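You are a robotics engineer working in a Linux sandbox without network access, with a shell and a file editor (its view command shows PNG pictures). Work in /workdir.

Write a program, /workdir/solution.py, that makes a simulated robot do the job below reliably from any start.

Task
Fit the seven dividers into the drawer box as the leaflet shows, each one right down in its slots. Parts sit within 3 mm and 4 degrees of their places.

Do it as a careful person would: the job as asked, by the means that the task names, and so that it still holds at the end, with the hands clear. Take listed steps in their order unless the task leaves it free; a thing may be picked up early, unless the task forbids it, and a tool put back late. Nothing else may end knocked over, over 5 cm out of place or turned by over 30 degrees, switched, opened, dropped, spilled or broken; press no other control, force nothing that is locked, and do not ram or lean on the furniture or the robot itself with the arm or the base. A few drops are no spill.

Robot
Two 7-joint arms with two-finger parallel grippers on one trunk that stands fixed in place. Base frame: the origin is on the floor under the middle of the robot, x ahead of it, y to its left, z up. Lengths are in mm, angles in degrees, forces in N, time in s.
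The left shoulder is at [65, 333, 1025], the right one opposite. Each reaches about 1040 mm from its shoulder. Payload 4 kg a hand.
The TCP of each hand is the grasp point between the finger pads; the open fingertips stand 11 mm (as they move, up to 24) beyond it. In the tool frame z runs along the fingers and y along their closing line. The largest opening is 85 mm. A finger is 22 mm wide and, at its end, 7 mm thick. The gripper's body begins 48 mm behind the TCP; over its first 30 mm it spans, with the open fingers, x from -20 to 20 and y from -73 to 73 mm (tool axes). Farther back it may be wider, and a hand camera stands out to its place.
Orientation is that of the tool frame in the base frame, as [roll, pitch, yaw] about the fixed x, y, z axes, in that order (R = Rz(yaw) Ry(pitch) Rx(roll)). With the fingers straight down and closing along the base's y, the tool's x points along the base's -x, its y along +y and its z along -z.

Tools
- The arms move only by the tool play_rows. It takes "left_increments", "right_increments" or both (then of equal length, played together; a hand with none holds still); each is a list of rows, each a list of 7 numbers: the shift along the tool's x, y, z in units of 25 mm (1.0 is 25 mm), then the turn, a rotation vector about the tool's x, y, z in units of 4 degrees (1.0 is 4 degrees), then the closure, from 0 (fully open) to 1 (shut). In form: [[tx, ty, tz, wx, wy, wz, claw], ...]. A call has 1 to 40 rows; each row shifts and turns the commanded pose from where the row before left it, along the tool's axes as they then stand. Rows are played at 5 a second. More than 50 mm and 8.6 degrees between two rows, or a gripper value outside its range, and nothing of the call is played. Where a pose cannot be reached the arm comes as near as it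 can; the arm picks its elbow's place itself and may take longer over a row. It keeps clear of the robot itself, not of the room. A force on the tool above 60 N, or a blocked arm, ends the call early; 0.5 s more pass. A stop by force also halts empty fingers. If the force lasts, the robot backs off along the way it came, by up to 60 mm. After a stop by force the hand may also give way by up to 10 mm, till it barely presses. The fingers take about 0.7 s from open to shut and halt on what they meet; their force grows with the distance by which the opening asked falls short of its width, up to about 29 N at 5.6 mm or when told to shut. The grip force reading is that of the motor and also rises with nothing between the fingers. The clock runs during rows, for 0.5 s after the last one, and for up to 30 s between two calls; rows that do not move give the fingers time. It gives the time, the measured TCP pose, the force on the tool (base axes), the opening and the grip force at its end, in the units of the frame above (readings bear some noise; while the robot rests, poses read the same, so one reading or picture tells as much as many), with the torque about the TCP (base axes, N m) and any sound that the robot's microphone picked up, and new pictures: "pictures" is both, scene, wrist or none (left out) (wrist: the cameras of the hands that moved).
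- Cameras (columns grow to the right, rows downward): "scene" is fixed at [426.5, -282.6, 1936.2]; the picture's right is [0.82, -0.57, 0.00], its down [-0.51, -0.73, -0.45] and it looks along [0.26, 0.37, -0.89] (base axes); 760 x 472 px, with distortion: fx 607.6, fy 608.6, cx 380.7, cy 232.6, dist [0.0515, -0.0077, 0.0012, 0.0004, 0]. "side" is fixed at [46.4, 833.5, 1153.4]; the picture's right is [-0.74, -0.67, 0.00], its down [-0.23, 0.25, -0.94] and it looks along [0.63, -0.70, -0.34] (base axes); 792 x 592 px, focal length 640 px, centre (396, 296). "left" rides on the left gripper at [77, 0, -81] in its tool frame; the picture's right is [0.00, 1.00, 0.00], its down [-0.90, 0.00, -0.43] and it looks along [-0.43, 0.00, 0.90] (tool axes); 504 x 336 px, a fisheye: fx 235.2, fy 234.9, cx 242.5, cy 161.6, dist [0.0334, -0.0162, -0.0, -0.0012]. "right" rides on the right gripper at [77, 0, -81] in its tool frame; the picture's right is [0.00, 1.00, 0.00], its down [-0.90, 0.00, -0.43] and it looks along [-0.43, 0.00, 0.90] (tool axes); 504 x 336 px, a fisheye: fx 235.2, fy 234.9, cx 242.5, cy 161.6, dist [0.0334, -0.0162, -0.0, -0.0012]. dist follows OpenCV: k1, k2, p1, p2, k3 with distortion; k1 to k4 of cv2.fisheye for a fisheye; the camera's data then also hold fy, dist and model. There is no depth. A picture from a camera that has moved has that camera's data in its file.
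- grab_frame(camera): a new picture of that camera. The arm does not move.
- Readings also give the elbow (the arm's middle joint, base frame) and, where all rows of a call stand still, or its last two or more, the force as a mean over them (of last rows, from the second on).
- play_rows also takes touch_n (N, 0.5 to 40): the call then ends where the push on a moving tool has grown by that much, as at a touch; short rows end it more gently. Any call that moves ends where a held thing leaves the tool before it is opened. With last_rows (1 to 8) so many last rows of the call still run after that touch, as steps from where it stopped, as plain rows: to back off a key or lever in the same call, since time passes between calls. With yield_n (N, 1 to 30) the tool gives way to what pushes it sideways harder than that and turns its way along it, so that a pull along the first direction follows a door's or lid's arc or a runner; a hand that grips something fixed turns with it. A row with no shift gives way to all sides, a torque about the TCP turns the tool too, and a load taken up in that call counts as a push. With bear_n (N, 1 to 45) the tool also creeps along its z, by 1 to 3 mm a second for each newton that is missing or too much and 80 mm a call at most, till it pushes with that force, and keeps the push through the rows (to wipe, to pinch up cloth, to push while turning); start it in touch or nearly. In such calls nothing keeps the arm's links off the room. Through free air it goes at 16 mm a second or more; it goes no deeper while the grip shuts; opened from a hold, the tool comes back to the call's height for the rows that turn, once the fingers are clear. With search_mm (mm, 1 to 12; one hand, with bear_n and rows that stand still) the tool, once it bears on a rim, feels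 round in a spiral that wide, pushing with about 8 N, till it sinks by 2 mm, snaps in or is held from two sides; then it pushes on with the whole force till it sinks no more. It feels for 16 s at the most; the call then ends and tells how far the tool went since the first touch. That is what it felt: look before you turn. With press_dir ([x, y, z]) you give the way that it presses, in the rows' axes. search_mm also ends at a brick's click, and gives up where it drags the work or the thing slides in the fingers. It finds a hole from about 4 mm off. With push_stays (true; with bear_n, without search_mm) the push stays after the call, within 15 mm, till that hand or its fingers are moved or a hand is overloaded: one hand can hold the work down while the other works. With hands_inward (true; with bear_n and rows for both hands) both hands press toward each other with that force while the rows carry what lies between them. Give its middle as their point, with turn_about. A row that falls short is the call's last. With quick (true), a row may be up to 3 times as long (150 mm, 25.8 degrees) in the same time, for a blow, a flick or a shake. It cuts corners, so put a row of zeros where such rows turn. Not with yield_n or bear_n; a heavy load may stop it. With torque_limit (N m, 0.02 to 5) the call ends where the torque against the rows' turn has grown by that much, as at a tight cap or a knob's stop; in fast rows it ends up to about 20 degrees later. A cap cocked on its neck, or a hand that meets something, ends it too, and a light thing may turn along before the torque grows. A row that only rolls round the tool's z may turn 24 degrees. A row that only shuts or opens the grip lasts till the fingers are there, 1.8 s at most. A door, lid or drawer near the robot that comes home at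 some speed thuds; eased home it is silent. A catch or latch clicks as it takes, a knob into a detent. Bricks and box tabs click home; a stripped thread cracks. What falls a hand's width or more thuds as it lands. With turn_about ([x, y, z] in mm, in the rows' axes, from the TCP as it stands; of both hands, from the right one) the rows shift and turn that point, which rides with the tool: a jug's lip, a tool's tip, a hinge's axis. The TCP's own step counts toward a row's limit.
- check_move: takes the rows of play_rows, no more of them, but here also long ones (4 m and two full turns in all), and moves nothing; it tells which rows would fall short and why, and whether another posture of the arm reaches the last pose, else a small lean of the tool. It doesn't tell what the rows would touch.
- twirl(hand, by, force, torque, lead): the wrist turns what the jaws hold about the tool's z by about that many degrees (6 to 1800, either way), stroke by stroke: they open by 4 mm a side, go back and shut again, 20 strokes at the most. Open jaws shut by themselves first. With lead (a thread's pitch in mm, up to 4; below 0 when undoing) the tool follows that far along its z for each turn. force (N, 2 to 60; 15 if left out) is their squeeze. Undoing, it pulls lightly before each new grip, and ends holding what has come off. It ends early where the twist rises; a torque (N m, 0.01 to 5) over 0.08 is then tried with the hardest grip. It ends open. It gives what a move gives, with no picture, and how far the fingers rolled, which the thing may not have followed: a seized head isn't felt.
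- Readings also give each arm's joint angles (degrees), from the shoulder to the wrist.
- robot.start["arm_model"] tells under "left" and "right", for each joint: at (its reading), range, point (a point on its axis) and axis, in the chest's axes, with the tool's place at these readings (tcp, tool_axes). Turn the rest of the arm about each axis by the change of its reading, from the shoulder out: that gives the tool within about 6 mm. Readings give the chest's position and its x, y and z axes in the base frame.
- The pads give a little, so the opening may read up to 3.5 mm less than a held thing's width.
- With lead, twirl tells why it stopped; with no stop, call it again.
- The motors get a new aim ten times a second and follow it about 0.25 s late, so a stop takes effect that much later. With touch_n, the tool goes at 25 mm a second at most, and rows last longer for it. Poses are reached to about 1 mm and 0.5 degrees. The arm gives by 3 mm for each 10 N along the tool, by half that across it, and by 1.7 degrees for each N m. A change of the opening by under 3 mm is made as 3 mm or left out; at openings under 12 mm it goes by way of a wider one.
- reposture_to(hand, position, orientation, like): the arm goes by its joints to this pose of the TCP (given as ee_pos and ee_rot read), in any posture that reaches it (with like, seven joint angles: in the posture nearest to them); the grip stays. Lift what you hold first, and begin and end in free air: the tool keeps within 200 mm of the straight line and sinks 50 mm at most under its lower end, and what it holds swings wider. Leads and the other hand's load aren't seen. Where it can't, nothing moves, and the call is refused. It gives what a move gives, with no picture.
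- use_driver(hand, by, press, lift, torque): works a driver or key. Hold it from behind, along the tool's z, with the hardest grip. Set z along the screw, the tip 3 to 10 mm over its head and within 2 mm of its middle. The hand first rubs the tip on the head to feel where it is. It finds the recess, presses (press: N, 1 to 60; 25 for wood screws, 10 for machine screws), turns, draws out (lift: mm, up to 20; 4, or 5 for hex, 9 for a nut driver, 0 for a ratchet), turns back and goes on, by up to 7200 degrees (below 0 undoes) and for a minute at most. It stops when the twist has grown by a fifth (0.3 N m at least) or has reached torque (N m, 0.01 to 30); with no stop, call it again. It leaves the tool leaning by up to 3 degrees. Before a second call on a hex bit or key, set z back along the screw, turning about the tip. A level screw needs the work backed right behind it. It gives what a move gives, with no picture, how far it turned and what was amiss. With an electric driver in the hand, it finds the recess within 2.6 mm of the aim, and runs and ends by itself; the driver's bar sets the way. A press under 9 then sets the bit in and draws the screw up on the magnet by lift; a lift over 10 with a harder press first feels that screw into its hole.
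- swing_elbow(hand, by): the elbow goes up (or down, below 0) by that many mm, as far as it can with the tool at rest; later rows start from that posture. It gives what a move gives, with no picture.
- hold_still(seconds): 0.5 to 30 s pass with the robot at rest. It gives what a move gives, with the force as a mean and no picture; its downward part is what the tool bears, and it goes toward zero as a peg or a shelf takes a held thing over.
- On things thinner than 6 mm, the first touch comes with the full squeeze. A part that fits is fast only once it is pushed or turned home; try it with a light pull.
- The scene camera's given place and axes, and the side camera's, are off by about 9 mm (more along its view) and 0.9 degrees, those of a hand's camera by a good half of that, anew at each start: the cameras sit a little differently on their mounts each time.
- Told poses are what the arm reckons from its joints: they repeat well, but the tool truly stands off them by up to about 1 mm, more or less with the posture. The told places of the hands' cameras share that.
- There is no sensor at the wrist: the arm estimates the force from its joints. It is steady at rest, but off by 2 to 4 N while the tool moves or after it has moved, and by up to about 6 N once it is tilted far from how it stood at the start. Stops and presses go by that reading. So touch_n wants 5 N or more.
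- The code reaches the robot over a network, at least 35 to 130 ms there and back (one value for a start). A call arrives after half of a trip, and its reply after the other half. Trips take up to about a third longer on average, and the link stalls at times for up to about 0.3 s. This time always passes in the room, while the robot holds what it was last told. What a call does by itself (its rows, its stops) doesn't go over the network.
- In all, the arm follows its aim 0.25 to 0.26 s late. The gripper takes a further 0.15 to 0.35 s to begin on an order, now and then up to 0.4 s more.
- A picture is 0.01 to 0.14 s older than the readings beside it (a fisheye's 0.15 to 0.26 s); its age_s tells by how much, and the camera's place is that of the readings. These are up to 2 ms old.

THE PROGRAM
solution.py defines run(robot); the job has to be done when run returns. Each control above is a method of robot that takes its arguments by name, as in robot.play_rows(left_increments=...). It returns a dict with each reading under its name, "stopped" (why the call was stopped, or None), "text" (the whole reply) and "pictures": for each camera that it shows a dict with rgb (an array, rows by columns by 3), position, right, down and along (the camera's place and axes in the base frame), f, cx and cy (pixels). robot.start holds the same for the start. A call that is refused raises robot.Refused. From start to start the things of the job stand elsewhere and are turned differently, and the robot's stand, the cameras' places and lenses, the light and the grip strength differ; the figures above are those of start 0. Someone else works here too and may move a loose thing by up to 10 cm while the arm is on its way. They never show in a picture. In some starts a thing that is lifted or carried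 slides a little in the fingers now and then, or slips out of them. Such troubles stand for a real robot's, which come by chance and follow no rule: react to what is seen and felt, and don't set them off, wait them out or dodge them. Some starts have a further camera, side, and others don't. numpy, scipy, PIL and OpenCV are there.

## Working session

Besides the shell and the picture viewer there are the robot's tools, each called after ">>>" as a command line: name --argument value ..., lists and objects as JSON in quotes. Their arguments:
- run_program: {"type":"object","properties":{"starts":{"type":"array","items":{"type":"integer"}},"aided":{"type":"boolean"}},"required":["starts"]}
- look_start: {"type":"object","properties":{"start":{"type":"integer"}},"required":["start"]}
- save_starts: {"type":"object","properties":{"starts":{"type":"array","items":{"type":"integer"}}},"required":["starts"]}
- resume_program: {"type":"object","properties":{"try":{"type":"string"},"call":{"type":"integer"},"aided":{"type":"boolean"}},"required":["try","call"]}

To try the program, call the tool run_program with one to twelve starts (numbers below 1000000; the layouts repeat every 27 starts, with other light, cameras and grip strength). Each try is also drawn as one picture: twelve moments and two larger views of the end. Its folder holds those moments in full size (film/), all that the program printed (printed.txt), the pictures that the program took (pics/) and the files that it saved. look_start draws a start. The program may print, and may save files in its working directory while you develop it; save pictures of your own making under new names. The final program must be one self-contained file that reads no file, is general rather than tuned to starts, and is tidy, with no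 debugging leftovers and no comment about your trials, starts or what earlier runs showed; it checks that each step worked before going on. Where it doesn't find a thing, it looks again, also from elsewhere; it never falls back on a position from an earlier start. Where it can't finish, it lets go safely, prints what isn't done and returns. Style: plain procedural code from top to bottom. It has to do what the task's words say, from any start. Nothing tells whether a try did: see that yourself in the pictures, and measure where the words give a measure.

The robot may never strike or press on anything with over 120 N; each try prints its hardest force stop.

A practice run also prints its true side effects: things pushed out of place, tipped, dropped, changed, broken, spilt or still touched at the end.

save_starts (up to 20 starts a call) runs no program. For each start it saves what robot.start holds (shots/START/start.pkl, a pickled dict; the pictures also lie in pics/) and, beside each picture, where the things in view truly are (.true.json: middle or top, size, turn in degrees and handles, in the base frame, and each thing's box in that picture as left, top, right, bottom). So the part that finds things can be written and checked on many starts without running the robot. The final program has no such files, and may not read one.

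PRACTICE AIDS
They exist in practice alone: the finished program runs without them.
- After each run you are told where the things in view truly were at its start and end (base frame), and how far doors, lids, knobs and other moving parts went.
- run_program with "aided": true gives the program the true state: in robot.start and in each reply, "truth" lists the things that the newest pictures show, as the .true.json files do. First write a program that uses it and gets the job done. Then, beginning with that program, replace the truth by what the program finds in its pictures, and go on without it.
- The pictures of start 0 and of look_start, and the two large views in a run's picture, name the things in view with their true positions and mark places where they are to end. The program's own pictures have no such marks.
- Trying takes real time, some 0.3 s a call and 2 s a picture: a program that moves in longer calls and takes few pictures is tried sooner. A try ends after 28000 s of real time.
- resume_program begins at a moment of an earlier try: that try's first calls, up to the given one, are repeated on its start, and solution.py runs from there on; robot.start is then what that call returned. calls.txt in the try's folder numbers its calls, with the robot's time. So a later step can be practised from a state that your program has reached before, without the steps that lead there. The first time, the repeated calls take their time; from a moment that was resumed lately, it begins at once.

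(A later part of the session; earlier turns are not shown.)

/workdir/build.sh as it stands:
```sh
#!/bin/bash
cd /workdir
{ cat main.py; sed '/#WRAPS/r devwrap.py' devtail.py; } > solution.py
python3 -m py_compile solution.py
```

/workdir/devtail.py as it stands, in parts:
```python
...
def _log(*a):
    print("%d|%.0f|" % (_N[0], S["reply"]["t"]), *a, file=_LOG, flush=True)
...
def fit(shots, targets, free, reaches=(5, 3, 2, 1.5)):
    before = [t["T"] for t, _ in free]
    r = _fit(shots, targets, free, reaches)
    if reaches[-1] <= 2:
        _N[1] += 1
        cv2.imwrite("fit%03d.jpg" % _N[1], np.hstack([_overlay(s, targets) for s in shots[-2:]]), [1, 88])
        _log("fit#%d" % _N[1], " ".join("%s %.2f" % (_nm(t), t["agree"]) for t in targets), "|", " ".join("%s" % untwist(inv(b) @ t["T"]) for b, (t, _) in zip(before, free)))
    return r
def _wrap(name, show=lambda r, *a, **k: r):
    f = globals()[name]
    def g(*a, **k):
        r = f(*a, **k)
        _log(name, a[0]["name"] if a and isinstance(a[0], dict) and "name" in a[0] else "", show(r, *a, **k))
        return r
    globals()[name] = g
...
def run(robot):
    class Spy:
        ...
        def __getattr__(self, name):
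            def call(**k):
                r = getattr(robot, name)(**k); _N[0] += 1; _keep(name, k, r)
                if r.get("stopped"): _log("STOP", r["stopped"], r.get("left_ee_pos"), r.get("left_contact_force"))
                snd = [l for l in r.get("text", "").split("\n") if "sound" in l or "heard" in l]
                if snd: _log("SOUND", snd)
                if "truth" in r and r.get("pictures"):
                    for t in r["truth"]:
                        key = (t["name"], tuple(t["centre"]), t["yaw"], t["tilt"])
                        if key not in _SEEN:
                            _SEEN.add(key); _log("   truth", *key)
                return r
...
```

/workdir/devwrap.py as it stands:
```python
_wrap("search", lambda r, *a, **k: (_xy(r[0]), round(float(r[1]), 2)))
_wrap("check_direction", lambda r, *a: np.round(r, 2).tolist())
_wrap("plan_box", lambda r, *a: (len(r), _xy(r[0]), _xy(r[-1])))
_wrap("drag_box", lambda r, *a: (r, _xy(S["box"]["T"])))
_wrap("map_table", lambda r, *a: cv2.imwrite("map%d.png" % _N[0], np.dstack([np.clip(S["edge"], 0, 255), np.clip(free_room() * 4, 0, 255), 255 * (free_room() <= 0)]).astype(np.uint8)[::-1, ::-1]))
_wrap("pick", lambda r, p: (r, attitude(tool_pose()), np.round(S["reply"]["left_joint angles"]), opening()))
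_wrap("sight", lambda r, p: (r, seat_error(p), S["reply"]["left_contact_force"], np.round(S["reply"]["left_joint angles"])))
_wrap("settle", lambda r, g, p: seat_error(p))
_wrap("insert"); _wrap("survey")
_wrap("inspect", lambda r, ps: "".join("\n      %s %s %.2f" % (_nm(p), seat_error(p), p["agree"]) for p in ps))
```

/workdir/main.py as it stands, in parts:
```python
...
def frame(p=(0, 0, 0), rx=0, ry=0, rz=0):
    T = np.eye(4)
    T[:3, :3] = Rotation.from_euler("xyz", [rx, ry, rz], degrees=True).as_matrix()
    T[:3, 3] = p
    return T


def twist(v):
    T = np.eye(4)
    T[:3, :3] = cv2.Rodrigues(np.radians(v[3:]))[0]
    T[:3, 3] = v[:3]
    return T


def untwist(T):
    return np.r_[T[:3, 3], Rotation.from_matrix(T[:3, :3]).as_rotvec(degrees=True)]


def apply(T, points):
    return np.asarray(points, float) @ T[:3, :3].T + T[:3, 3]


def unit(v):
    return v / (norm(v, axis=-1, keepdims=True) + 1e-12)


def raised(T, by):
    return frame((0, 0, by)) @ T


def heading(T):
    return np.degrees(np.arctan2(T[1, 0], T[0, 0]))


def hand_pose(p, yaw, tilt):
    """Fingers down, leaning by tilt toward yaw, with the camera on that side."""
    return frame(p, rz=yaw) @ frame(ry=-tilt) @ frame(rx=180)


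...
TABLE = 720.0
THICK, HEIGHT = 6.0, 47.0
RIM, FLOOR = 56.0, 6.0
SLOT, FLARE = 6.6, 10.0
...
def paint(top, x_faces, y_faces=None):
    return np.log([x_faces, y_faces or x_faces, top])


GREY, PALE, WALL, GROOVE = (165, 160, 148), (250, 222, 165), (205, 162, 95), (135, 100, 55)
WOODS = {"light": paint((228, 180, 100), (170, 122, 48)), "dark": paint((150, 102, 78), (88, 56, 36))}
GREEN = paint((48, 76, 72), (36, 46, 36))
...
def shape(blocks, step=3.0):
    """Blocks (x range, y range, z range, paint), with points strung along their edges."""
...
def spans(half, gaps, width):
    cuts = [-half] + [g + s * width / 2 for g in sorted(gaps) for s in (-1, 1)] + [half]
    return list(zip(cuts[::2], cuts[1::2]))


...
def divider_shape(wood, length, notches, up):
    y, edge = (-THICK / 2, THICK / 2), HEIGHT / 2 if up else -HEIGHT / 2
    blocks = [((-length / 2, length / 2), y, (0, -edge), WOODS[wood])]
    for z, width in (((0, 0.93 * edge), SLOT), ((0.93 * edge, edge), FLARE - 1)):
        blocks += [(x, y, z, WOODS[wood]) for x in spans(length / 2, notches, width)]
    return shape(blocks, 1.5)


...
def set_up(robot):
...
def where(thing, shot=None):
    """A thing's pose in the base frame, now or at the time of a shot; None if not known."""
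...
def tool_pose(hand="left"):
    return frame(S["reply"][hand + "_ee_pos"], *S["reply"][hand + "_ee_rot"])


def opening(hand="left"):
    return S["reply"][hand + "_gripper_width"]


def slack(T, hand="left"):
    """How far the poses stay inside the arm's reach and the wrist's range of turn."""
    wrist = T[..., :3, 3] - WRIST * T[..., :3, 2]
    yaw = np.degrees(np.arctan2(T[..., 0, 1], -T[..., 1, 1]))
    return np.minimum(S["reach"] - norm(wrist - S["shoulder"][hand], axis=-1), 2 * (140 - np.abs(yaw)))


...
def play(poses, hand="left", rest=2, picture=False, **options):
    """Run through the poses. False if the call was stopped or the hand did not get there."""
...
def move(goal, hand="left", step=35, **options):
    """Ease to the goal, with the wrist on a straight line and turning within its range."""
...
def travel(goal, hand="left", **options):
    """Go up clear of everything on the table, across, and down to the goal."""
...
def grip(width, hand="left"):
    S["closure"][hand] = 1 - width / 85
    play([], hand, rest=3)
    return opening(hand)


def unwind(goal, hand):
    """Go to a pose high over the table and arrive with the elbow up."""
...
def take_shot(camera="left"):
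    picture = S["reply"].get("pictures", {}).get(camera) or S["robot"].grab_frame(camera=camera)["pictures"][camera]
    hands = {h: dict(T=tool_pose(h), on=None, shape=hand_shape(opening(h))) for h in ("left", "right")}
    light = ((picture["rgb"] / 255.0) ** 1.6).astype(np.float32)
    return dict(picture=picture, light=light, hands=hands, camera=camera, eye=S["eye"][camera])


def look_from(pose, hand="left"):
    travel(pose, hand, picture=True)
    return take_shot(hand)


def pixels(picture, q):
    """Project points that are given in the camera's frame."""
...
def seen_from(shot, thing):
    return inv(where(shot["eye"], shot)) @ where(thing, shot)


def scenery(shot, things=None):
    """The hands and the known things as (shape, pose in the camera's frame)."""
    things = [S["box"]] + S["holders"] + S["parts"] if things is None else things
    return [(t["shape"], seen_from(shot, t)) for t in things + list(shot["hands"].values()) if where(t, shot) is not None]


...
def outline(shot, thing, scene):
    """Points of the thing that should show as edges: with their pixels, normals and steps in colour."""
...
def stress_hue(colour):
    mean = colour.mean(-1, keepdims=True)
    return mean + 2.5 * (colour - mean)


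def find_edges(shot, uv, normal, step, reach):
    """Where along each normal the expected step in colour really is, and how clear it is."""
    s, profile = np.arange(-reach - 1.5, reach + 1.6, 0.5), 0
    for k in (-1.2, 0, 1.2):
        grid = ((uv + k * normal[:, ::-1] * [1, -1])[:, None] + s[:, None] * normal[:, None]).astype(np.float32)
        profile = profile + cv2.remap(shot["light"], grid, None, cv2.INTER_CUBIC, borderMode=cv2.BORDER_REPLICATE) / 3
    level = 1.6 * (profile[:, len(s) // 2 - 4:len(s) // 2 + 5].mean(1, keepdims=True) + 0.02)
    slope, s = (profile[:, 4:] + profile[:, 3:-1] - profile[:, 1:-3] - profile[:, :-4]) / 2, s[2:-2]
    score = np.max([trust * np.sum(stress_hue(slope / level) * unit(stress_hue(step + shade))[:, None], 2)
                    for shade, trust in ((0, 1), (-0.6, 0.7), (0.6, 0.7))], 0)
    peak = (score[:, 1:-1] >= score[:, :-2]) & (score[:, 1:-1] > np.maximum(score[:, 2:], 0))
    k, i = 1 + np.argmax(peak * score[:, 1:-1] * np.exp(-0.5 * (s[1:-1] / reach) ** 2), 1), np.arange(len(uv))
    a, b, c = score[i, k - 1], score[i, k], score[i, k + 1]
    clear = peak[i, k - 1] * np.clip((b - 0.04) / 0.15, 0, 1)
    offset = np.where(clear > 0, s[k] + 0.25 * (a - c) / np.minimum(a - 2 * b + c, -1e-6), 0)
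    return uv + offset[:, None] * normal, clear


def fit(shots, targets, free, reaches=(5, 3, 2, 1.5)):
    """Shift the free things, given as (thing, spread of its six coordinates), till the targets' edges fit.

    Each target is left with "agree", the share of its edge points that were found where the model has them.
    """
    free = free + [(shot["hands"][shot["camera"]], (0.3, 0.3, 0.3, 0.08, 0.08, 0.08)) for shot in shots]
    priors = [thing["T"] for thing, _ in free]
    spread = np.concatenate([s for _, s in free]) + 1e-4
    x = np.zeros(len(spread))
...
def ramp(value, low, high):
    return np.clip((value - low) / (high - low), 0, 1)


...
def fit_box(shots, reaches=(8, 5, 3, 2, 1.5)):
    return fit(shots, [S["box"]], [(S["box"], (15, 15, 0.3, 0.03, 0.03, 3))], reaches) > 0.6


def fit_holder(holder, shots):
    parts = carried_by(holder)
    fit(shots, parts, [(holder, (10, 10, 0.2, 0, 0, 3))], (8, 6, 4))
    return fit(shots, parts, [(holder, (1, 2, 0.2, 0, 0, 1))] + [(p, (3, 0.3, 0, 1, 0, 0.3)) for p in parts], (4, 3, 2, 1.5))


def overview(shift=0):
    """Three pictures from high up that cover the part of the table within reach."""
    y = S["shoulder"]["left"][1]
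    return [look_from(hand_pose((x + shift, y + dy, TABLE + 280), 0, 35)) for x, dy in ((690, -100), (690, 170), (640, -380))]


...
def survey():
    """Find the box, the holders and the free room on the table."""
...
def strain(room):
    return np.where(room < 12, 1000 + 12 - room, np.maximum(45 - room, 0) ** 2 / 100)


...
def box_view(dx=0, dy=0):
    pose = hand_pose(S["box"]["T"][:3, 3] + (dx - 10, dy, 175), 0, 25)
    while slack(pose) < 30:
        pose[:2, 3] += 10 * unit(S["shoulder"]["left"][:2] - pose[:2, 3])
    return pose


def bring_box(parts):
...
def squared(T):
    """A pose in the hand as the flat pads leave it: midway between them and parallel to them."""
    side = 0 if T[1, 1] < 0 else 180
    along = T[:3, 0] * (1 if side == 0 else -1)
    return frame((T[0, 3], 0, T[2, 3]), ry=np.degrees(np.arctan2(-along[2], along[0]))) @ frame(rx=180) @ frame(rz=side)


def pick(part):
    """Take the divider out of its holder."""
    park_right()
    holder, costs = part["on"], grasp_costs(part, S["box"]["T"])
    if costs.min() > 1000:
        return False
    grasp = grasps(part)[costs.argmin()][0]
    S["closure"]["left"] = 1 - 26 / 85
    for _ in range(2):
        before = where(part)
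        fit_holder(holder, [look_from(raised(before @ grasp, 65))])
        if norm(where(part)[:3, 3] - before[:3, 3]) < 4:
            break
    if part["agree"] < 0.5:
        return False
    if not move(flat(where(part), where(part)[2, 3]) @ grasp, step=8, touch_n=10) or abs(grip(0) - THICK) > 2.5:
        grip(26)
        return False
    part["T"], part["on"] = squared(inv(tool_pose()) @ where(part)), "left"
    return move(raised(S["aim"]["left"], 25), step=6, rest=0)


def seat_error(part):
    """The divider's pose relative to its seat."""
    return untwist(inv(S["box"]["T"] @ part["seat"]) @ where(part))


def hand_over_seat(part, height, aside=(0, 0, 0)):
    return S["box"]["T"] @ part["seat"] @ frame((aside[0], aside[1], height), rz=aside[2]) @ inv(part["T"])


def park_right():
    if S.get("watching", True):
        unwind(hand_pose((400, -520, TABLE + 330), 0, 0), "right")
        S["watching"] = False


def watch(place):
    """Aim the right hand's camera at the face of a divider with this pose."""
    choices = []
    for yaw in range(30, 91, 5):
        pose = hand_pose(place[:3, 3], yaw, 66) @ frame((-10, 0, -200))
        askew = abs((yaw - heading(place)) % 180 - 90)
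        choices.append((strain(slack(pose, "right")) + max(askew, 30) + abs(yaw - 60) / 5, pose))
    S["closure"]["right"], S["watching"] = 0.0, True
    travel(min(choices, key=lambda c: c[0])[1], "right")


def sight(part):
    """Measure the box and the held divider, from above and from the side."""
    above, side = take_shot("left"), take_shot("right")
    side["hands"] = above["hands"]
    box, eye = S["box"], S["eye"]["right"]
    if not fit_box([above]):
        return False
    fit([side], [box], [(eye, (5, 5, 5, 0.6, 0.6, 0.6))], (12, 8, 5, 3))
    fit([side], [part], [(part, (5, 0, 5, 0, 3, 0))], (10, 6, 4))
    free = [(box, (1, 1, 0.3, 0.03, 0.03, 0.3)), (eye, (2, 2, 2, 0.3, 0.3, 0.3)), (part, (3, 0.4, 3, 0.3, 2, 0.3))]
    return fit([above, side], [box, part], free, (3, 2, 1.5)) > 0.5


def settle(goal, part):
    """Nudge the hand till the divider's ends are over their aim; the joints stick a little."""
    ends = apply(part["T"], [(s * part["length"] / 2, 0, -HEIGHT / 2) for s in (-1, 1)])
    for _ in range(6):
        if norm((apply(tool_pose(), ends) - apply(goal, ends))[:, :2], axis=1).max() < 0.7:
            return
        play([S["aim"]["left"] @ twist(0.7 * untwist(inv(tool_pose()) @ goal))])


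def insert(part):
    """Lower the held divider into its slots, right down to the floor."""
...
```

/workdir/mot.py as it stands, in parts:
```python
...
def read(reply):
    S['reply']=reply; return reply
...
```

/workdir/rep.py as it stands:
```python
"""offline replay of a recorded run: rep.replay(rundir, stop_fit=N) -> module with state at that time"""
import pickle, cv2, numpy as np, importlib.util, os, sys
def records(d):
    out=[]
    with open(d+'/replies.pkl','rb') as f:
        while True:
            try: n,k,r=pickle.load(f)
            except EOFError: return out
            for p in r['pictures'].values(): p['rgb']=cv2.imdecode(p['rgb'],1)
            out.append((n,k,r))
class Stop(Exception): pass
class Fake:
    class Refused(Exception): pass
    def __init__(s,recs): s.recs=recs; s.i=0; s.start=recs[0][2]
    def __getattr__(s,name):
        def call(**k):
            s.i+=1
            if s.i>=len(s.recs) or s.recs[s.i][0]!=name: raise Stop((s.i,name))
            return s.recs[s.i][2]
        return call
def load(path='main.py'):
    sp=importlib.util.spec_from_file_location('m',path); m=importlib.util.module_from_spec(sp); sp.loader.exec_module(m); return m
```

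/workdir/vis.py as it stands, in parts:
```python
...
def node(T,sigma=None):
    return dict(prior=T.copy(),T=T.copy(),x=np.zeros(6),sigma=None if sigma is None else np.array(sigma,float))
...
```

View /workdir/v/a.png

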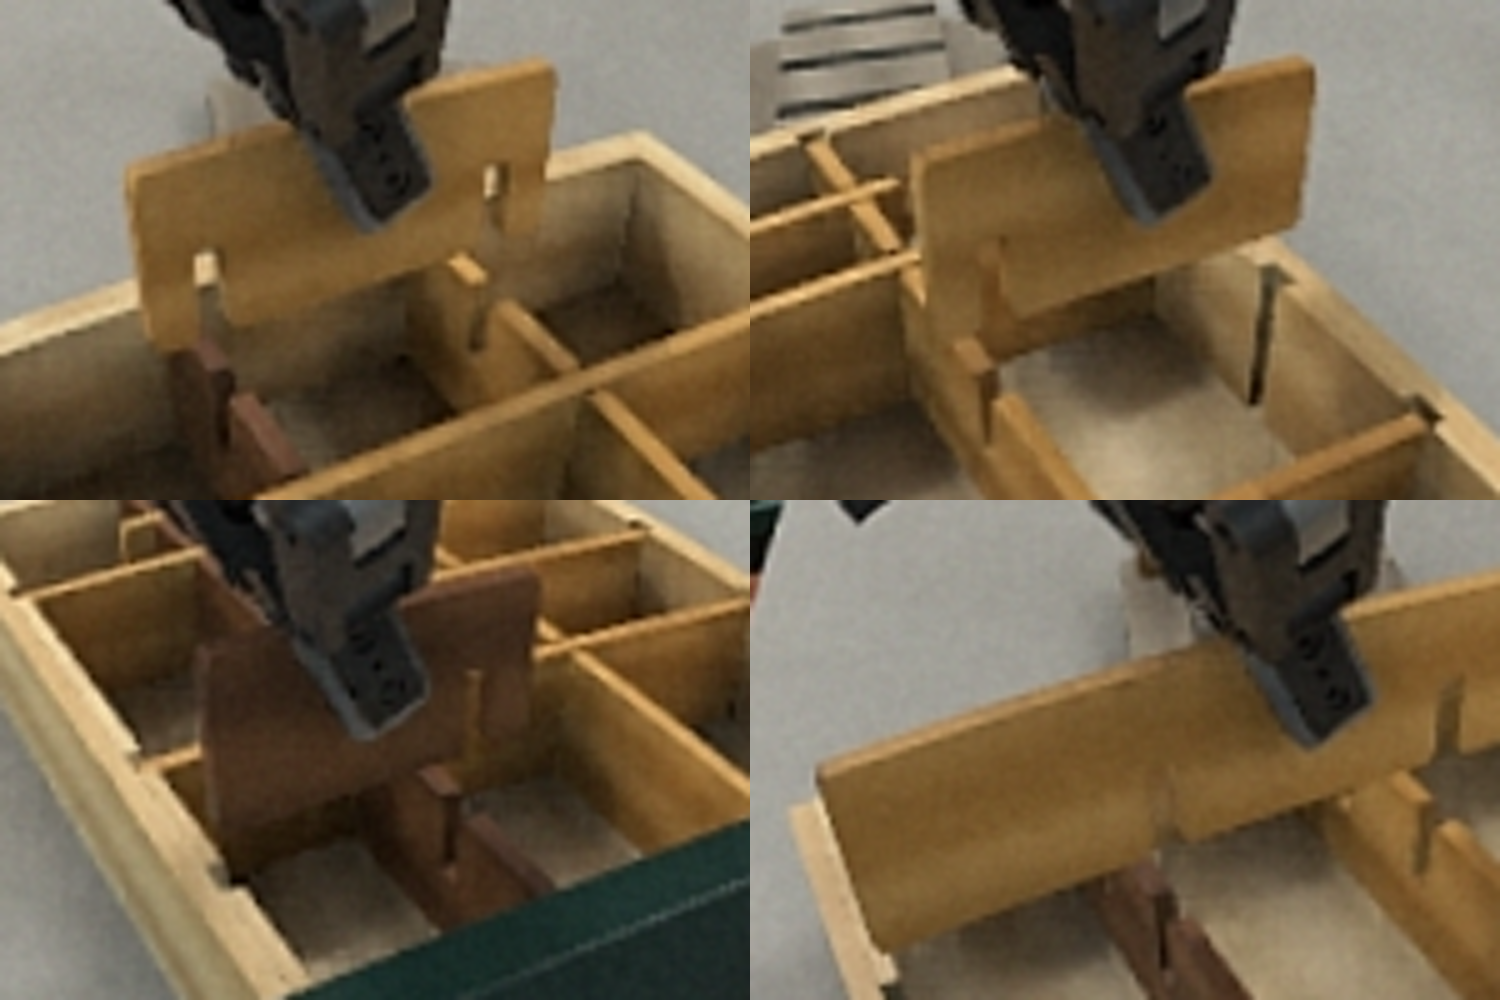

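```bash
cd /workdir && python3 - <<'EOF'
s=open('main.py').read()
s=s.replace('''WOODS = {"light": paint((228, 180, 100), (170, 122, 48)), "dark": paint((150, 102, 78), (88, 56, 36))}''',
'''WOODS = {"light": paint((215, 165, 90), (195, 145, 68), (170, 122, 48)), "dark": paint((135, 90, 68), (110, 72, 52), (88, 56, 36))}''')
s=s.replace('''    blocks = [((-length / 2, length / 2), y, (0, -edge), WOODS[wood])]
    for z, width in (((0, 0.93 * edge), SLOT), ((0.93 * edge, edge), FLARE - 1)):
        blocks += [(x, y, z, WOODS[wood]) for x in spans(length / 2, notches, width)]
    return shape(blocks, 1.5)''','''    layers = ((-1, -0.92, 2, ()), (-0.92, 0, 0, ()), (0, 0.92, 0, notches), (0.92, 1, 2, notches))
    return shape([(x, y, (a * edge, b * edge), WOODS[wood]) for a, b, chamfer, gaps in layers
                  for x in spans(length / 2 - chamfer, gaps, SLOT + 1.5 * chamfer)], 1.5)''')
old=s[s.index('def find_edges('):s.index('def fit(shots')]
new='''def edge_votes(shot, uv, normal, step, reach):
    """Along each normal, every half pixel: the offset, how clear an edge of the expected kind is, and its exact place."""
    s, profile = np.arange(-reach - 1.5, reach + 1.6, 0.5), 0
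    for k in (-1.2, 0, 1.2):
        grid = ((uv + k * normal[:, ::-1] * [1, -1])[:, None] + s[:, None] * normal[:, None]).astype(np.float32)
        profile = profile + cv2.remap(shot["light"], grid, None, cv2.INTER_CUBIC, borderMode=cv2.BORDER_REPLICATE) / 3
    level = 1.6 * (ndimage.uniform_filter1d(profile, 9, axis=1)[:, 2:-2] + 0.02)
    slope = (profile[:, 4:] + profile[:, 3:-1] - profile[:, 1:-3] - profile[:, :-4]) / 2
    score = np.max([trust * np.sum(stress_hue(slope / level) * unit(stress_hue(step + shade))[:, None], 2)
                    for shade, trust in ((0, 1), (-0.6, 0.6), (0.6, 0.6))], 0)
    a, b, c = score[:, :-2], score[:, 1:-1], score[:, 2:]
    peak = (b >= a) & (b > c)
    return peak * np.maximum(b, 0), s[3:-3] + peak * 0.25 * (a - c) / np.minimum(a - 2 * b + c, -1e-6)


def clearness(score):
    return ramp(score, 0.04, 0.19)


def find_edges(shot, uv, normal, step, reach):
    """Where along each normal the expected step in colour really is, and how clear it is."""
    score, offset = edge_votes(shot, uv, normal, step, reach)
    best = np.arange(len(uv)), np.argmax(score * np.exp(-0.5 * (offset / reach) ** 2), 1)
    return uv + offset[best][:, None] * normal, clearness(score[best])


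def sweep(shots, targets, node, spans, reach=30):
    """Try a grid of shifts of the node, given as {coordinate: (range, step)}, and take the one that most edges vote for."""
    axes = [np.arange(-round(r / d), round(r / d) + 1) * d for r, d in spans.values()]
    grid = np.stack(np.meshgrid(*axes, indexing="ij"), -1).reshape(-1, len(axes)).astype(np.float32)
    total, count, kept = np.zeros(len(grid), np.float32), 0, node["T"]
    for shot in shots:
        scene = scenery(shot)
        for thing in targets:
            points, uv, normal, step = outline(shot, thing, scene)
            if not len(points):
                continue
            rates = []
            for axis in spans:
                node["T"] = kept @ twist(0.1 * np.eye(6)[axis])
                rates.append(10 * np.sum(normal * (pixels(shot["picture"], apply(seen_from(shot, thing), points)) - uv), 1))
            node["T"], rates = kept, np.array(rates, np.float32).T
            votes = ndimage.maximum_filter1d(ramp(edge_votes(shot, uv, normal, step, reach)[0], 0.04, 0.3), 3, axis=1)
            votes = np.pad(ndimage.gaussian_filter1d(votes, 1.0, axis=1), ((0, 0), (1, 1))).astype(np.float32)
            for row, rate in zip(votes, rates):
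                total += row.take((grid @ (2 * rate) + (2 * reach + 1.5)).astype(np.int32), mode="clip")
            count += len(points)
    total -= 0.03 * count * norm(grid / [r for r, _ in spans.values()], axis=1)
    node["T"] = kept @ twist(grid[total.argmax()] @ np.eye(6)[list(spans)])


'''
s=s.replace(old,new)
s=s.replace('''    fit([side], [part], [(part, (5, 0, 5, 0, 3, 0))], (10, 6, 4))
''','''    sweep([above, side], [part], part, {0: (12, 0.75), 2: (12, 0.75), 4: (8, 100 / part["length"])})
''')
s=s.replace("return fit([above, side], [box, part], free, (3, 2, 1.5)) > 0.5","return fit([above, side], [box, part], free, (2, 1.5, 1.5)) > 0.5")
open('main.py','w').write(s)
EOF
cat > t5.py <<'EOF'
# replay with open-loop: call sight() on every recorded pair of pictures
import rep, numpy as np, time, cv2, sys
np.set_printoptions(precision=1, suppress=True, linewidth=200)
m=rep.load(); R=rep.records('runs/010_start3'); robot=rep.Fake(R)
m.set_up(robot); m.park_right(); m.unwind(m.hand_pose((600, 300, 1020), 0, 20), "left"); m.survey()
S=m.S
picks=[22,54,81,107,133,159,185]
for part,i0,i1 in zip(S["parts"],picks,picks[1:]+[205]):
    S["reply"]=R[i0-3][2]; m.fit_holder(part["on"],[m.take_shot()])
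    S["reply"]=R[i0-1][2]; part["T"],part["on"]=m.squared(m.inv(m.tool_pose())@m.where(part)),"left"
    out=[]
    for i in range(i0,i1):
        if R[i][0]=='grab_frame' and 'right' in R[i][2]['pictures']:
            S["reply"]=dict(R[i-1][2] if R[i-1][0]!='grab_frame' else R[i-2][2]); S["reply"]["pictures"]={**R[i-1][2]['pictures'],**R[i][2]['pictures']}
            t=time.time(); ok=m.sight(part)
            tr=[x for x in R[i][2]['truth'] if x['name'] in part['name']]
            tr=min(tr,key=lambda x:np.linalg.norm(np.array(x['centre'])-m.where(part)[:3,3]))
            print(part['name'][:10],i,'%.2f'%part['agree'],m.seat_error(part),m.where(part)[:3,3]-tr['centre'],'%.1fs'%(time.time()-t))
    part["T"],part["on"]=part["seat"],S["box"]
EOF
python3 t5.py
```

```text
light long 29 0.82 [-2.7  0.8 60.4  0.  -2.4  0.3] [ 0.2  0.8 -0.2] 1.7s
light long 38 0.84 [-0.9  0.1 53.3 -0.1 -0.5  0.3] [ 0.2  1.2 -0.3] 1.6s
light long 40 0.90 [-0.8 -0.  40.3 -0.2 -0.5 -0. ] [ 0.1  1.9 -0.4] 1.6s
light long 42 0.94 [ 0.   0.2 -0.1 -0.2 -0.6 -0.1] [ 0.5  1.5 -0.9] 1.4s
dark long  61 0.94 [-1.4  0.6 65.3  0.  -0.6  0.3] [1.1 1.1 0.5] 1.7s
dark long  65 0.94 [ 0.5  0.5 53.   0.1  0.3 -0.2] [0.1 0.4 0.3] 1.6s
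dark long  67 0.96 [ 0.4  0.4 40.4  0.1  0.3 -0.1] [ 0.4  0.4 -0.4] 1.4s
dark long  69 0.94 [ 0.6  0.4 -0.2 -0.  -0.2  0.1] [ 0.2  0.5 -0. ] 1.2s
first cros 88 0.92 [-0.2  0.7 64.6 -0.1 -0.1  0.1] [-0.5 -0.8 -0.2] 1.6s
first cros 91 0.93 [-0.4  0.1 52.   0.  -0.1  0.1] [-0.5 -0.5 -0.8] 1.6s
first cros 93 0.96 [-0.1 -0.1 39.3  0.2  0.   0. ] [-0.4 -0.4 -0.4] 1.5s
first cros 95 0.97 [-0.2 -0.4  0.1  0.2 -0.1 -0. ] [-0.2  0.1  0.4] 1.3s
second cro 114 0.97 [ 2.1  0.2 65.8  0.   0.3  0. ] [ 0.8  0.  -0.2] 1.7s
second cro 117 0.95 [-0.5  0.2 52.9  0.5  0.   0.1] [ 0.4  0.2 -0. ] 1.7s
second cro 119 0.95 [-0.2  0.1 39.7  0.5 -0.   0. ] [ 0.8  0.  -0.3] 1.6s
second cro 121 0.98 [ 1.1 -0.1  0.5  0.4  0.2  0. ] [ 1.9  0.6 -0.4] 1.2s
bridge div 140 0.93 [-4.3 -0.2 64.6 -0.1 -0.7 -0. ] [-0.8  0.1 -0.2] 1.2s
bridge div 143 0.98 [-0.7  0.  51.5 -0.5  0.3 -0.1] [-0.6 -0.1 -0.1] 1.3s
bridge div 145 0.84 [-0.3  0.4 39.5 -0.6 -0.1 -0.1] [-0.4 -0.4 -0. ] 1.2s
bridge div 147 0.72 [-12.5  -0.5   6.2  -0.6   4.9   0. ] [-11.5  -3.3   5.7] 1.0s
light shor 166 0.86 [ 0.6  1.2 65.1 -0.  -0.3  0. ] [-0.5  0.1 -0.4] 1.3s
light shor 169 0.84 [ 0.3  0.9 52.  -0.1  0.  -0. ] [ 0.4 -0.6 -0.5] 1.3s
light shor 171 0.84 [ 0.9  0.6 37.8 -0.1  2.9  0. ] [ 0.7 -0.3 -1.6] 1.3s
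light shor 173 0.50 [ 1.5  0.5 -0.5 -0.2 -0.2  0.1] [1.5 0.5 0. ] 1.2s
dark short 192 0.91 [ 0.4 -0.3 65.6 -0.3 -0.5  0.3] [-0.5 -0.9  0.5] 1.2s
dark short 195 0.90 [ 0.5 -0.6 52.9 -0.2  0.6 -0. ] [-0.5 -1.1 -0.2] 1.0s
dark short 197 0.87 [ 0.5 -0.5 40.7 -0.2  1.1  0. ] [-0.4 -1.   0.5] 1.0s
dark short 199 0.94 [ 0.3  0.   1.4 -0.2  0.7  0. ] [-0.6 -0.7  0.1] 0.9s
```

```bash
cd /workdir && python3 - <<'EOF'
s=open('main.py').read()
s=s.replace('''    total -= 0.03 * count * norm(grid / [r for r, _ in spans.values()], axis=1)
''','''    total -= (12 + 0.03 * count) * np.sqrt(norm(grid / [r for r, _ in spans.values()], axis=1))
''')
old=s[s.index('def park_right():'):]
new='''def park_right():
    if S.get("watching", True):
        unwind(hand_pose((420, -480, TABLE + 280), 20, 25), "right")
        S["watching"] = False


def watch(place):
    """Aim the right hand's camera at the face of a divider with this pose."""
    choices = []
    for yaw in range(30, 91, 5):
        pose = hand_pose(place[:3, 3], yaw, 66) @ frame((-10, 0, -200))
        askew = abs((yaw - heading(place)) % 180 - 90)
        choices.append((strain(slack(pose, "right")) + max(askew, 30) + abs(yaw - 60) / 5, pose))
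    S["closure"]["right"], S["watching"] = 0.0, True
    travel(min(choices, key=lambda c: c[0])[1], "right")


def two_views():
    """Pictures from above and from the side, with the box fitted to both; None if the box is not where it was."""
    above, side = take_shot("left"), take_shot("right")
    side["hands"] = above["hands"]
    if not fit_box([above]):
        return None
    fit([side], [S["box"]], [(S["eye"]["right"], (5, 5, 5, 0.6, 0.6, 0.6))], (12, 8, 5, 3, 2))
    return [above, side]


def sight(part):
    """Measure the box and how the divider sits in the fingers."""
    shots = two_views()
    if not shots:
        return False
    sweep(shots, [part], part, {0: (12, 0.75), 2: (12, 0.75), 4: (8, 100 / part["length"])})
    free = [(S["box"], (1, 1, 0.3, 0.03, 0.03, 0.3)), (S["eye"]["right"], (2, 2, 2, 0.3, 0.3, 0.3)), (part, (2, 0.3, 2, 0.2, 1, 0.2))]
    return fit(shots, [S["box"], part], free, (2, 1.5, 1.5)) > 0.5


def lower_corners(part):
    return [(s * part["length"] / 2, 0, -HEIGHT / 2) for s in (-1, 1)]


def heights(part):
    """How high the divider's two ends are over the floor of the box."""
    return apply(inv(S["box"]["T"]) @ where(part), lower_corners(part))[:, 2] - FLOOR


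def settle(goal, part):
    """Nudge the hand till the divider's ends are over their aim; the joints stick a little."""
    ends = apply(part["T"], lower_corners(part))
    for _ in range(6):
        if norm((apply(tool_pose(), ends) - apply(goal, ends))[:, :2], axis=1).max() < 0.7:
            return
        play([S["aim"]["left"] @ twist(0.7 * untwist(inv(tool_pose()) @ goal))])


def insert(part):
    """Lower the held divider into its slots, right down to the floor."""
    depth = RIM - FLOOR
    travel(hand_over_seat(part, depth + 20))
    watch(S["box"]["T"] @ part["seat"] @ frame((0, 0, 30)))
    for aside in ((0, 0), (0, 0), (1.3, 0), (-1.3, 0), (0, 1.3), (0, -1.3)):
        if opening() < 3 or not sight(part):
            return False
        move(hand_over_seat(part, depth + 3, aside), step=5)
        settle(hand_over_seat(part, depth + 3, aside), part)
        if move(raised(S["aim"]["left"], -15), step=4, touch_n=9) and sight(part) and heights(part).max() < depth - 6:
            move(raised(S["aim"]["left"], -heights(part).mean() - 4), step=5, touch_n=12)
            if opening() > 3 and heights(part).max() < 15:
                return True
        move(raised(tool_pose(), depth + 15 - heights(part).min()), step=8)
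    return False


def release(part):
    part["T"], part["on"] = part["seat"], S["box"]
    play([tool_pose()], rest=0)
    grip(20)
    move(raised(S["aim"]["left"], 40), step=10, rest=0)


def seated(part):
    """Look whether the divider is right down in its slots."""
    travel(raised(S["aim"]["left"], 60))
    shots = two_views()
    if not shots:
        return False
    sweep(shots, [part], part, {2: (15, 0.75), 4: (5, 100 / part["length"])})
    fit(shots, [part], [(part, (0.3, 0.5, 2, 0.5, 1, 0.3))], (2, 1.5, 1.5))
    return part["agree"] > 0.5 and heights(part).max() < 2


def inspect(parts):
    """Measure how the fitted dividers sit; returns those that are not down in their slots."""
    park_right()
    shots = [look_from(box_view(dx, dy)) for dx, dy in ((30, 60), (-30, -60))]
    fit_box(shots)
    fit(shots, parts, [(p, (0.5, 0.5, 3, 0.5, 1.5, 0.3)) for p in parts], (4, 3, 2, 1.5))
    return [p for p in parts if p["agree"] < 0.5 or heights(p).max() > 2]


def run(robot):
    set_up(robot)
    park_right()
    unwind(hand_pose((600, 300, TABLE + 300), 0, 20), "left")
    if not survey():
        print("Not done: the box and the dividers were not found.")
        return
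    for part in S["parts"]:
        for _ in range(3):
            park_right()
            if bring_box([p for p in S["parts"] if p["on"] is not S["box"]]) and pick(part):
                break
            survey()
        if part["on"] != "left" or not insert(part):
            print("Not done:", part["name"])
            overview()
            return
        release(part)
        if not seated(part):
            print("Not seated:", part["name"])
    print("Not down:", [p["name"] for p in inspect(S["parts"])])
    travel(hand_pose((560, 300, TABLE + 300), 0, 20))
'''
s=s.replace(old,new)
s=s.replace('''def hand_over_seat(part, height, aside=(0, 0, 0)):
    return S["box"]["T"] @ part["seat"] @ frame((aside[0], aside[1], height), rz=aside[2]) @ inv(part["T"])''','''def hand_over_seat(part, height, aside=(0, 0)):
    return S["box"]["T"] @ part["seat"] @ frame((*aside, height)) @ inv(part["T"])''')
s=s.replace('''    park_right()
    holder, costs''','''    holder, costs''')
open('main.py','w').write(s)

d=open('devtail.py').read()
d=d.replace('''        _log("fit#%d" % _N[1], " ".join''','''        _log("  fit#%d" % _N[1], " ".join''')
d=d.replace('''_log("   truth", *key)''','''_log("   truth", key[0], *["%d" % v for v in (*key[1], key[2], key[3])])''')
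open('devtail.py','w').write(d)
w=open('devwrap.py').read()
w=w.replace('''(r, seat_error(p), S["reply"]["left_contact_force"], np.round(S["reply"]["left_joint angles"])))''','''"%s %.2f %s" % (r, p.get("agree", 0), seat_error(p)))''')
w+='''_wrap("seated", lambda r, p: "%s %.2f %s" % (r, p.get("agree", 0), heights(p)))\n'''
open('devwrap.py','w').write(w)
EOF
./build.sh; cat > lg.sh <<'EOF'
#!/bin/bash
# lg.sh RUNNO [START] [pattern] : condensed logs
for d in runs/$1_start${2:-*}; do echo "== $d"; grep -E "${3:-STOP|SOUND|False|drag_box|survey|end cpu}" $d/log.txt | grep -v "  fit#" | cut -c1-${W:-170}; done
EOF
chmod +x lg.sh; python3 - <<'EOF'
import json,glob
for i in range(27):
    t=json.load(open(f'shots/{i}/pics/000_scene.true.json'))['things']
    b=[x for x in t if x['name']=='drawer box']
    print(i,b[0]['centre'][:2],b[0]['yaw'],end=' | ')
EOF
```

```text
0 [741.0, 253.0] -147.0 | 1 [710.0, 261.0] -93.0 | 2 [757.0, 239.0] -79.0 | 3 [742.0, 245.0] -75.0 | 4 [780.0, 249.0] -101.0 | 5 [728.0, 232.0] -97.0 | 6 [797.0, 228.0] -173.0 | 7 [739.0, 239.0] -85.0 | 8 [751.0, 262.0] -101.0 | 9 [720.0, 237.0] -97.0 | 10 [685.0, 261.0] -91.0 | 11 [749.0, 229.0] 170.0 | 12 [726.0, 222.0] -83.0 | 13 [765.0, 212.0] -166.0 | 14 [759.0, 245.0] -111.0 | 15 [738.0, 246.0] -81.0 | 16 [735.0, 207.0] -167.0 | 17 [729.0, 218.0] 0.0 | 18 [716.0, 229.0] -89.0 | 19 [714.0, 195.0] 179.0 | 20 [780.0, 225.0] 161.0 | 21 [768.0, 242.0] -101.0 | 22 [699.0, 262.0] -87.0 | 23 [698.0, 226.0] -98.0 | 24 [742.0, 259.0] -82.0 | 25 [678.0, 234.0] 90.0 | 26 [764.0, 230.0] -176.0 | 
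```

>>> run_program --starts '[0,6,10,17,20,25]' --aided true

```text
start 0: the program ran to its end; ended at 559 s after 226 calls; force stops 0; side effects: none; picture: runs/011_start0/film.png
truly, at the start (base frame, mm): drawer box middle [741.0, 253.0, 760.0], turned -147.0 degrees; dark long divider middle [730.0, 510.0, 755.0], turned -6.0 degrees; light long divider middle [734.0, 552.0, 755.0], turned -6.0 degrees; cross divider middle [735.0, -33.0, 755.0], turned 8.0 degrees; cross divider middle [747.0, -116.0, 755.0], turned 8.0 degrees; bridge divider middle [738.0, 594.0, 755.0], turned -6.0 degrees; dark short divider middle [753.0, -157.0, 755.0], turned 8.0 degrees; light short divider middle [741.0, -74.0, 755.0], turned 8.0 degrees
truly, at the end (base frame, mm): drawer box middle [661.0, 225.0, 760.0], turned -113.0 degrees; dark long divider middle [628.0, 262.0, 749.0], turned -113.0 degrees; light long divider middle [697.0, 232.0, 749.0], turned -113.0 degrees; cross divider middle [698.0, 314.0, 750.0], turned -23.0 degrees; cross divider middle [652.0, 203.0, 749.0], turned -23.0 degrees; bridge divider middle [707.0, 353.0, 749.0], turned -22.0 degrees; dark short divider middle [564.0, 180.0, 749.0], turned -22.0 degrees; light short divider middle [735.0, 233.0, 749.0], turned -22.0 degrees; narrow divider holder middle [734.0, 552.0, 733.0], turned -96.0 degrees
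Not down: []

start 6: the program ran to its end; ended at 280 s after 68 calls; force stops 0; side effects: none; picture: runs/011_start6/film.png
truly, at the start (base frame, mm): drawer box middle [797.0, 228.0, 760.0], turned -173.0 degrees; dark long divider middle [753.0, 519.0, 755.0], turned 1.0 degrees; light long divider middle [752.0, 561.0, 755.0], turned 1.0 degrees; cross divider middle [698.0, 6.0, 755.0], turned -3.0 degrees; cross divider middle [694.0, -78.0, 755.0], turned -3.0 degrees; bridge divider middle [752.0, 603.0, 755.0], turned 1.0 degrees; dark short divider middle [692.0, -120.0, 755.0], turned -3.0 degrees; light short divider middle [696.0, -36.0, 755.0], turned -3.0 degrees; wide divider holder middle [695.0, -57.0, 733.0], turned -93.0 degrees
truly, at the end (base frame, mm): drawer box middle [774.0, 240.0, 760.0], turned -129.0 degrees; dark long divider middle [753.0, 519.0, 755.0], turned 1.0 degrees; light long divider middle [752.0, 561.0, 755.0], turned 1.0 degrees; cross divider middle [698.0, 6.0, 755.0], turned -3.0 degrees; cross divider middle [694.0, -78.0, 755.0], turned -3.0 degrees; bridge divider middle [752.0, 603.0, 755.0], turned 1.0 degrees; dark short divider middle [692.0, -120.0, 755.0], turned -3.0 degrees; light short divider middle [696.0, -36.0, 755.0], turned -3.0 degrees; wide divider holder middle [695.0, -57.0, 733.0], turned -93.0 degrees
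Not done: light long divider

start 10: the program ran to its end; ended at 523 s after 193 calls; force stops 0; side effects: none; picture: runs/011_start10/film.png
truly, at the start (base frame, mm): drawer box middle [685.0, 261.0, 760.0], turned -91.0 degrees; dark long divider middle [714.0, 514.0, 755.0], turned 1.0 degrees; light long divider middle [714.0, 556.0, 755.0], turned 1.0 degrees; cross divider middle [679.0, 0.0, 755.0], turned 18.0 degrees; cross divider middle [704.0, -80.0, 755.0], turned 18.0 degrees; bridge divider middle [713.0, 598.0, 755.0], turned 1.0 degrees; dark short divider middle [717.0, -120.0, 755.0], turned 18.0 degrees; light short divider middle [691.0, -40.0, 755.0], turned 18.0 degrees; narrow divider holder middle [714.0, 556.0, 733.0], turned -89.0 degrees; wide divider holder middle [698.0, -60.0, 733.0], turned -72.0 degrees
truly, at the end (base frame, mm): drawer box middle [685.0, 274.0, 760.0], turned -22.0 degrees; dark long divider middle [649.0, 241.0, 749.0], turned -22.0 degrees; light long divider middle [677.0, 310.0, 749.0], turned -22.0 degrees; cross divider middle [596.0, 310.0, 749.0], turned 68.0 degrees; cross divider middle [707.0, 265.0, 749.0], turned 68.0 degrees; bridge divider middle [557.0, 319.0, 749.0], turned 68.0 degrees; dark short divider middle [717.0, -120.0, 755.0], turned 18.0 degrees; light short divider middle [691.0, -40.0, 755.0], turned 18.0 degrees; wide divider holder middle [698.0, -60.0, 733.0], turned -72.0 degrees
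Not done: light short divider

start 17: the program ran to its end; ended at 275 s after 68 calls; force stops 0; side effects: none; picture: runs/011_start17/film.png
truly, at the start (base frame, mm): drawer box middle [729.0, 218.0, 760.0], turned 0.0 degrees; dark long divider middle [722.0, 555.0, 755.0], turned -14.0 degrees; light long divider middle [732.0, 596.0, 755.0], turned -14.0 degrees; cross divider middle [717.0, 33.0, 755.0], turned -12.0 degrees; cross divider middle [699.0, -49.0, 755.0], turned -12.0 degrees; bridge divider middle [743.0, 637.0, 755.0], turned -14.0 degrees; dark short divider middle [691.0, -90.0, 755.0], turned -12.0 degrees; light short divider middle [708.0, -8.0, 755.0], turned -12.0 degrees
truly, at the end (base frame, mm): drawer box middle [704.0, 278.0, 760.0], turned -20.0 degrees; dark long divider middle [722.0, 555.0, 755.0], turned -14.0 degrees; light long divider middle [732.0, 596.0, 755.0], turned -14.0 degrees; cross divider middle [717.0, 33.0, 755.0], turned -12.0 degrees; cross divider middle [699.0, -49.0, 755.0], turned -12.0 degrees; bridge divider middle [743.0, 637.0, 755.0], turned -14.0 degrees; dark short divider middle [691.0, -90.0, 755.0], turned -12.0 degrees; light short divider middle [708.0, -8.0, 755.0], turned -12.0 degrees; wide divider holder middle [704.0, -28.0, 733.0], turned -102.0 degrees
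Not done: light long divider

start 20: the program ran to its end; ended at 299 s after 75 calls; force stops 0; side effects: none; picture: runs/011_start20/film.png
truly, at the start (base frame, mm): drawer box middle [780.0, 225.0, 760.0], turned 161.0 degrees; dark long divider middle [738.0, 495.0, 755.0], turned -9.0 degrees; light long divider middle [744.0, 536.0, 755.0], turned -9.0 degrees; cross divider middle [748.0, -35.0, 755.0], turned 1.0 degrees; cross divider middle [749.0, -119.0, 755.0], turned 1.0 degrees; bridge divider middle [751.0, 578.0, 755.0], turned -9.0 degrees; dark short divider middle [749.0, -161.0, 755.0], turned 1.0 degrees; light short divider middle [748.0, -77.0, 755.0], turned 1.0 degrees; narrow divider holder middle [744.0, 536.0, 733.0], turned -99.0 degrees
truly, at the end (base frame, mm): drawer box middle [684.0, 193.0, 760.0], turned -144.0 degrees; dark long divider middle [738.0, 495.0, 755.0], turned -9.0 degrees; light long divider middle [744.0, 536.0, 755.0], turned -9.0 degrees; cross divider middle [748.0, -35.0, 755.0], turned 1.0 degrees; cross divider middle [749.0, -119.0, 755.0], turned 1.0 degrees; bridge divider middle [751.0, 578.0, 755.0], turned -9.0 degrees; dark short divider middle [749.0, -161.0, 755.0], turned 1.0 degrees; light short divider middle [748.0, -77.0, 755.0], turned 1.0 degrees; wide divider holder middle [749.0, -98.0, 733.0], turned -89.0 degrees
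Not done: light long divider

start 25: the program ran to its end; ended at 304 s after 77 calls; force stops 0; side effects: none; picture: runs/011_start25/film.png
truly, at the start (base frame, mm): drawer box middle [678.0, 234.0, 760.0], turned 90.0 degrees; dark long divider middle [740.0, 532.0, 755.0], turned -10.0 degrees; light long divider middle [748.0, 574.0, 755.0], turned -10.0 degrees; cross divider middle [684.0, -10.0, 755.0], turned -9.0 degrees; cross divider middle [672.0, -93.0, 755.0], turned -9.0 degrees; bridge divider middle [755.0, 615.0, 755.0], turned -10.0 degrees; dark short divider middle [665.0, -134.0, 755.0], turned -9.0 degrees; light short divider middle [678.0, -51.0, 755.0], turned -9.0 degrees; wide divider holder middle [675.0, -72.0, 733.0], turned -99.0 degrees
truly, at the end (base frame, mm): drawer box middle [599.0, 278.0, 760.0], turned 150.0 degrees; dark long divider middle [740.0, 532.0, 755.0], turned -10.0 degrees; light long divider middle [748.0, 574.0, 755.0], turned -10.0 degrees; cross divider middle [684.0, -10.0, 755.0], turned -9.0 degrees; cross divider middle [672.0, -93.0, 755.0], turned -9.0 degrees; bridge divider middle [755.0, 615.0, 755.0], turned -10.0 degrees; dark short divider middle [665.0, -134.0, 755.0], turned -9.0 degrees; light short divider middle [678.0, -51.0, 755.0], turned -9.0 degrees; wide divider holder middle [675.0, -72.0, 733.0], turned -99.0 degrees
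Not done: light long divider
```

```bash
cd /workdir; ./lg.sh 011
```

```text
== runs/011_start0
17|84| survey  True
28|120| drag_box  (True, array([ 669.6,  244.6, -112.5]))
226|559| end cpu 59
== runs/011_start10
17|83| survey  True
155|394| pick light short divider (False, array([ 17.7,   0.1, -24.9]), array([ 50.,  60.,  30.,  54.,  -7.,  54., -52.]), 25.9)
161|416| survey  True
174|453| drag_box  (True, array([665.5, 281.6, -22.4]))
176|460| pick light short divider (False, array([ 18.3,   1. , -24.9]), array([ 56.,  64.,  45.,  54., -22.,  57., -46.]), 25.5)
182|482| survey  True
184|487| pick light short divider (False, array([ 17.8,   1.3, -24.9]), array([ 56.,  63.,  43.,  54., -20.,  57., -46.]), 25.5)
190|509| survey  True
193|522| end cpu 60
== runs/011_start17
17|83| survey  True
26|110| drag_box  (np.False_, array([700.6, 254.7, -12.2]))
33|143| survey  True
42|168| drag_box  (np.False_, array([685.2, 281.9, -24.5]))
49|202| survey  True
58|228| drag_box  (np.False_, array([672.8, 289.2, -20.7]))
65|261| survey  True
68|275| end cpu 40
== runs/011_start20
17|83| survey  True
26|110| drag_box  (True, array([762.8, 217.6, 176.6]))
35|132| drag_box  (np.False_, array([ 744. ,  214.6, -166.4]))
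42|164| survey  True
50|193| drag_box  (np.False_, array([ 717. ,  206.3, -152.8]))
57|226| survey  True
65|252| drag_box  (np.False_, array([ 691.1,  226.7, -135.4]))
72|284| survey  True
75|299| end cpu 41
== runs/011_start25
17|84| survey  True
26|111| drag_box  (np.False_, array([653.9, 232.9, 106.4]))
33|144| survey  True
42|172| drag_box  (True, array([633.1, 255.9, 124.4]))
51|196| drag_box  (np.False_, array([629. , 264.7, 140.2]))
58|230| survey  True
67|256| drag_box  (np.False_, array([625.4, 267.5, 153.9]))
74|289| survey  True
77|304| end cpu 40
== runs/011_start6
17|82| survey  True
26|109| drag_box  (np.False_, array([ 807.2,  264.1, -155.7]))
33|142| survey  True
42|170| drag_box  (np.False_, array([ 792.7,  271. , -137.1]))
49|204| survey  True
58|232| drag_box  (np.False_, array([ 787.1,  254.2, -129.6]))
65|265| survey  True
68|280| end cpu 38
```

```bash
cd /workdir; awk -F'|' '$1>=17 && $1<=42' runs/011_start6/log.txt | grep -v "check_dir\|search\|divider" | cut -c1-150; echo; awk -F'|' '$1>=148 && $1<=156' runs/011_start10/log.txt | cut -c1-200; python3 - <<'EOF'
import rep
R=rep.records('runs/011_start10')
for i in range(150,156): print(i,R[i][0],R[i][2]['text'][:200].replace('\n',' '), R[i][2]['left_ee_pos'],R[i][2]['left_joint angles'],R[i][2]['left_elbow'])
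EOF
```

```text
17|82|   fit#4 first cross 0.88 second cros 0.88 light short 0.96 dark short  0.92 | [-0.1 -0.1  0.1  0.   0.   0.1] [ 0.1  0.3  0.   0.8  0.  -0. ] [
17|82| map_table  True
17|82| survey  True
17|82| plan_box  (19, array([ 817.5,  228.5, -173.8]), array([707.5, 268.5, -88.8]))
19|90|   fit#5 box 0.97 | [ 0.6  0.4  0.2 -0.  -0.  -0.1]
22|97|    truth drawer box 786 256 760 -156 0
22|101|   fit#6 box 0.24 | [ 2.6 -0.4  0.  -0.  -0.  -2.4]
26|106|    truth drawer box 788 256 760 -155 0
26|109|   fit#7 box 0.97 | [ 1.1 -0.2  0.2 -0.  -0.   0.5]
26|109| drag_box  (np.False_, array([ 807.2,  264.1, -155.7]))
29|121|   fit#8 box 0.88 | [ 0.1  0.2 -0.1 -0.   0.   0. ]
31|132|   fit#9 light long  0.96 dark long d 0.94 bridge divi 0.98 | [-0.  -0.1 -0.1  0.   0.   0. ] [ 0.1 -0.1  0.  -0.1  0.   0.1] [-0.2  0.1 -0.  -
33|142|   fit#10 first cross 0.91 second cros 0.92 light short 0.94 dark short  0.98 | [-0.   0.3  0.1  0.   0.  -0.1] [0.4 0.3 0.  1.7 0.  0.1] [-0.1
33|142| map_table  True
33|142| survey  True
33|142| plan_box  (15, array([ 807.6,  264.1, -155.8]), array([707.6, 274.1, -90.8]))
35|151|   fit#11 box 0.93 | [ 1.2  0.4 -0.  -0.   0.  -0.1]
38|158|    truth drawer box 774 250 760 -141 0
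38|161|   fit#12 box 0.16 | [-3.2 -2.3  0.  -0.  -0.   0.8]
42|167|    truth drawer box 774 250 760 -140 0
42|170|   fit#13 box 0.27 | [ 6.5 -1.4  0.   0.  -0.  -2.2]
42|170| drag_box  (np.False_, array([ 792.7,  271. , -137.1]))

149|377|    truth cross divider 684 237 749 -1 0
149|377|    truth bridge divider 681 397 749 -1 0
150|377|   fit#52 box 0.97 | [-0.2 -0.1  0.1  0.  -0.  -0.1]
150|377|   fit#53 box 0.95 | [-0.5 -0.4  0.2 -0.   0.1  0.1]
150|377|   fit#54 bridge divi 0.88 | [ 0.   0.2 -0.4 -0.  -0.2 -0. ]
150|377| seated bridge divider True 0.88 [-0.6 -0.2]
153|387| plan_box  (1, array([684.5, 282.2, -91.3]), array([684.5, 282.2, -91.3]))
155|394|   fit#55 light short 0.43 dark short  0.94 | [-0. -0. -0.  0.  0.  0.] [ 0.1 -0.   0.   0.   0.  -0. ] [-0.2  0.   0.   0.2 -0.   0. ]
155|394| pick light short divider (False, array([ 17.7,   0.1, -24.9]), array([ 50.,  60.,  30.,  54.,  -7.,  54., -52.]), 25.9)Traceback (most recent call last):
  File "<stdin>", line 3, in <module>
KeyError: 'left_ee_pos'
```

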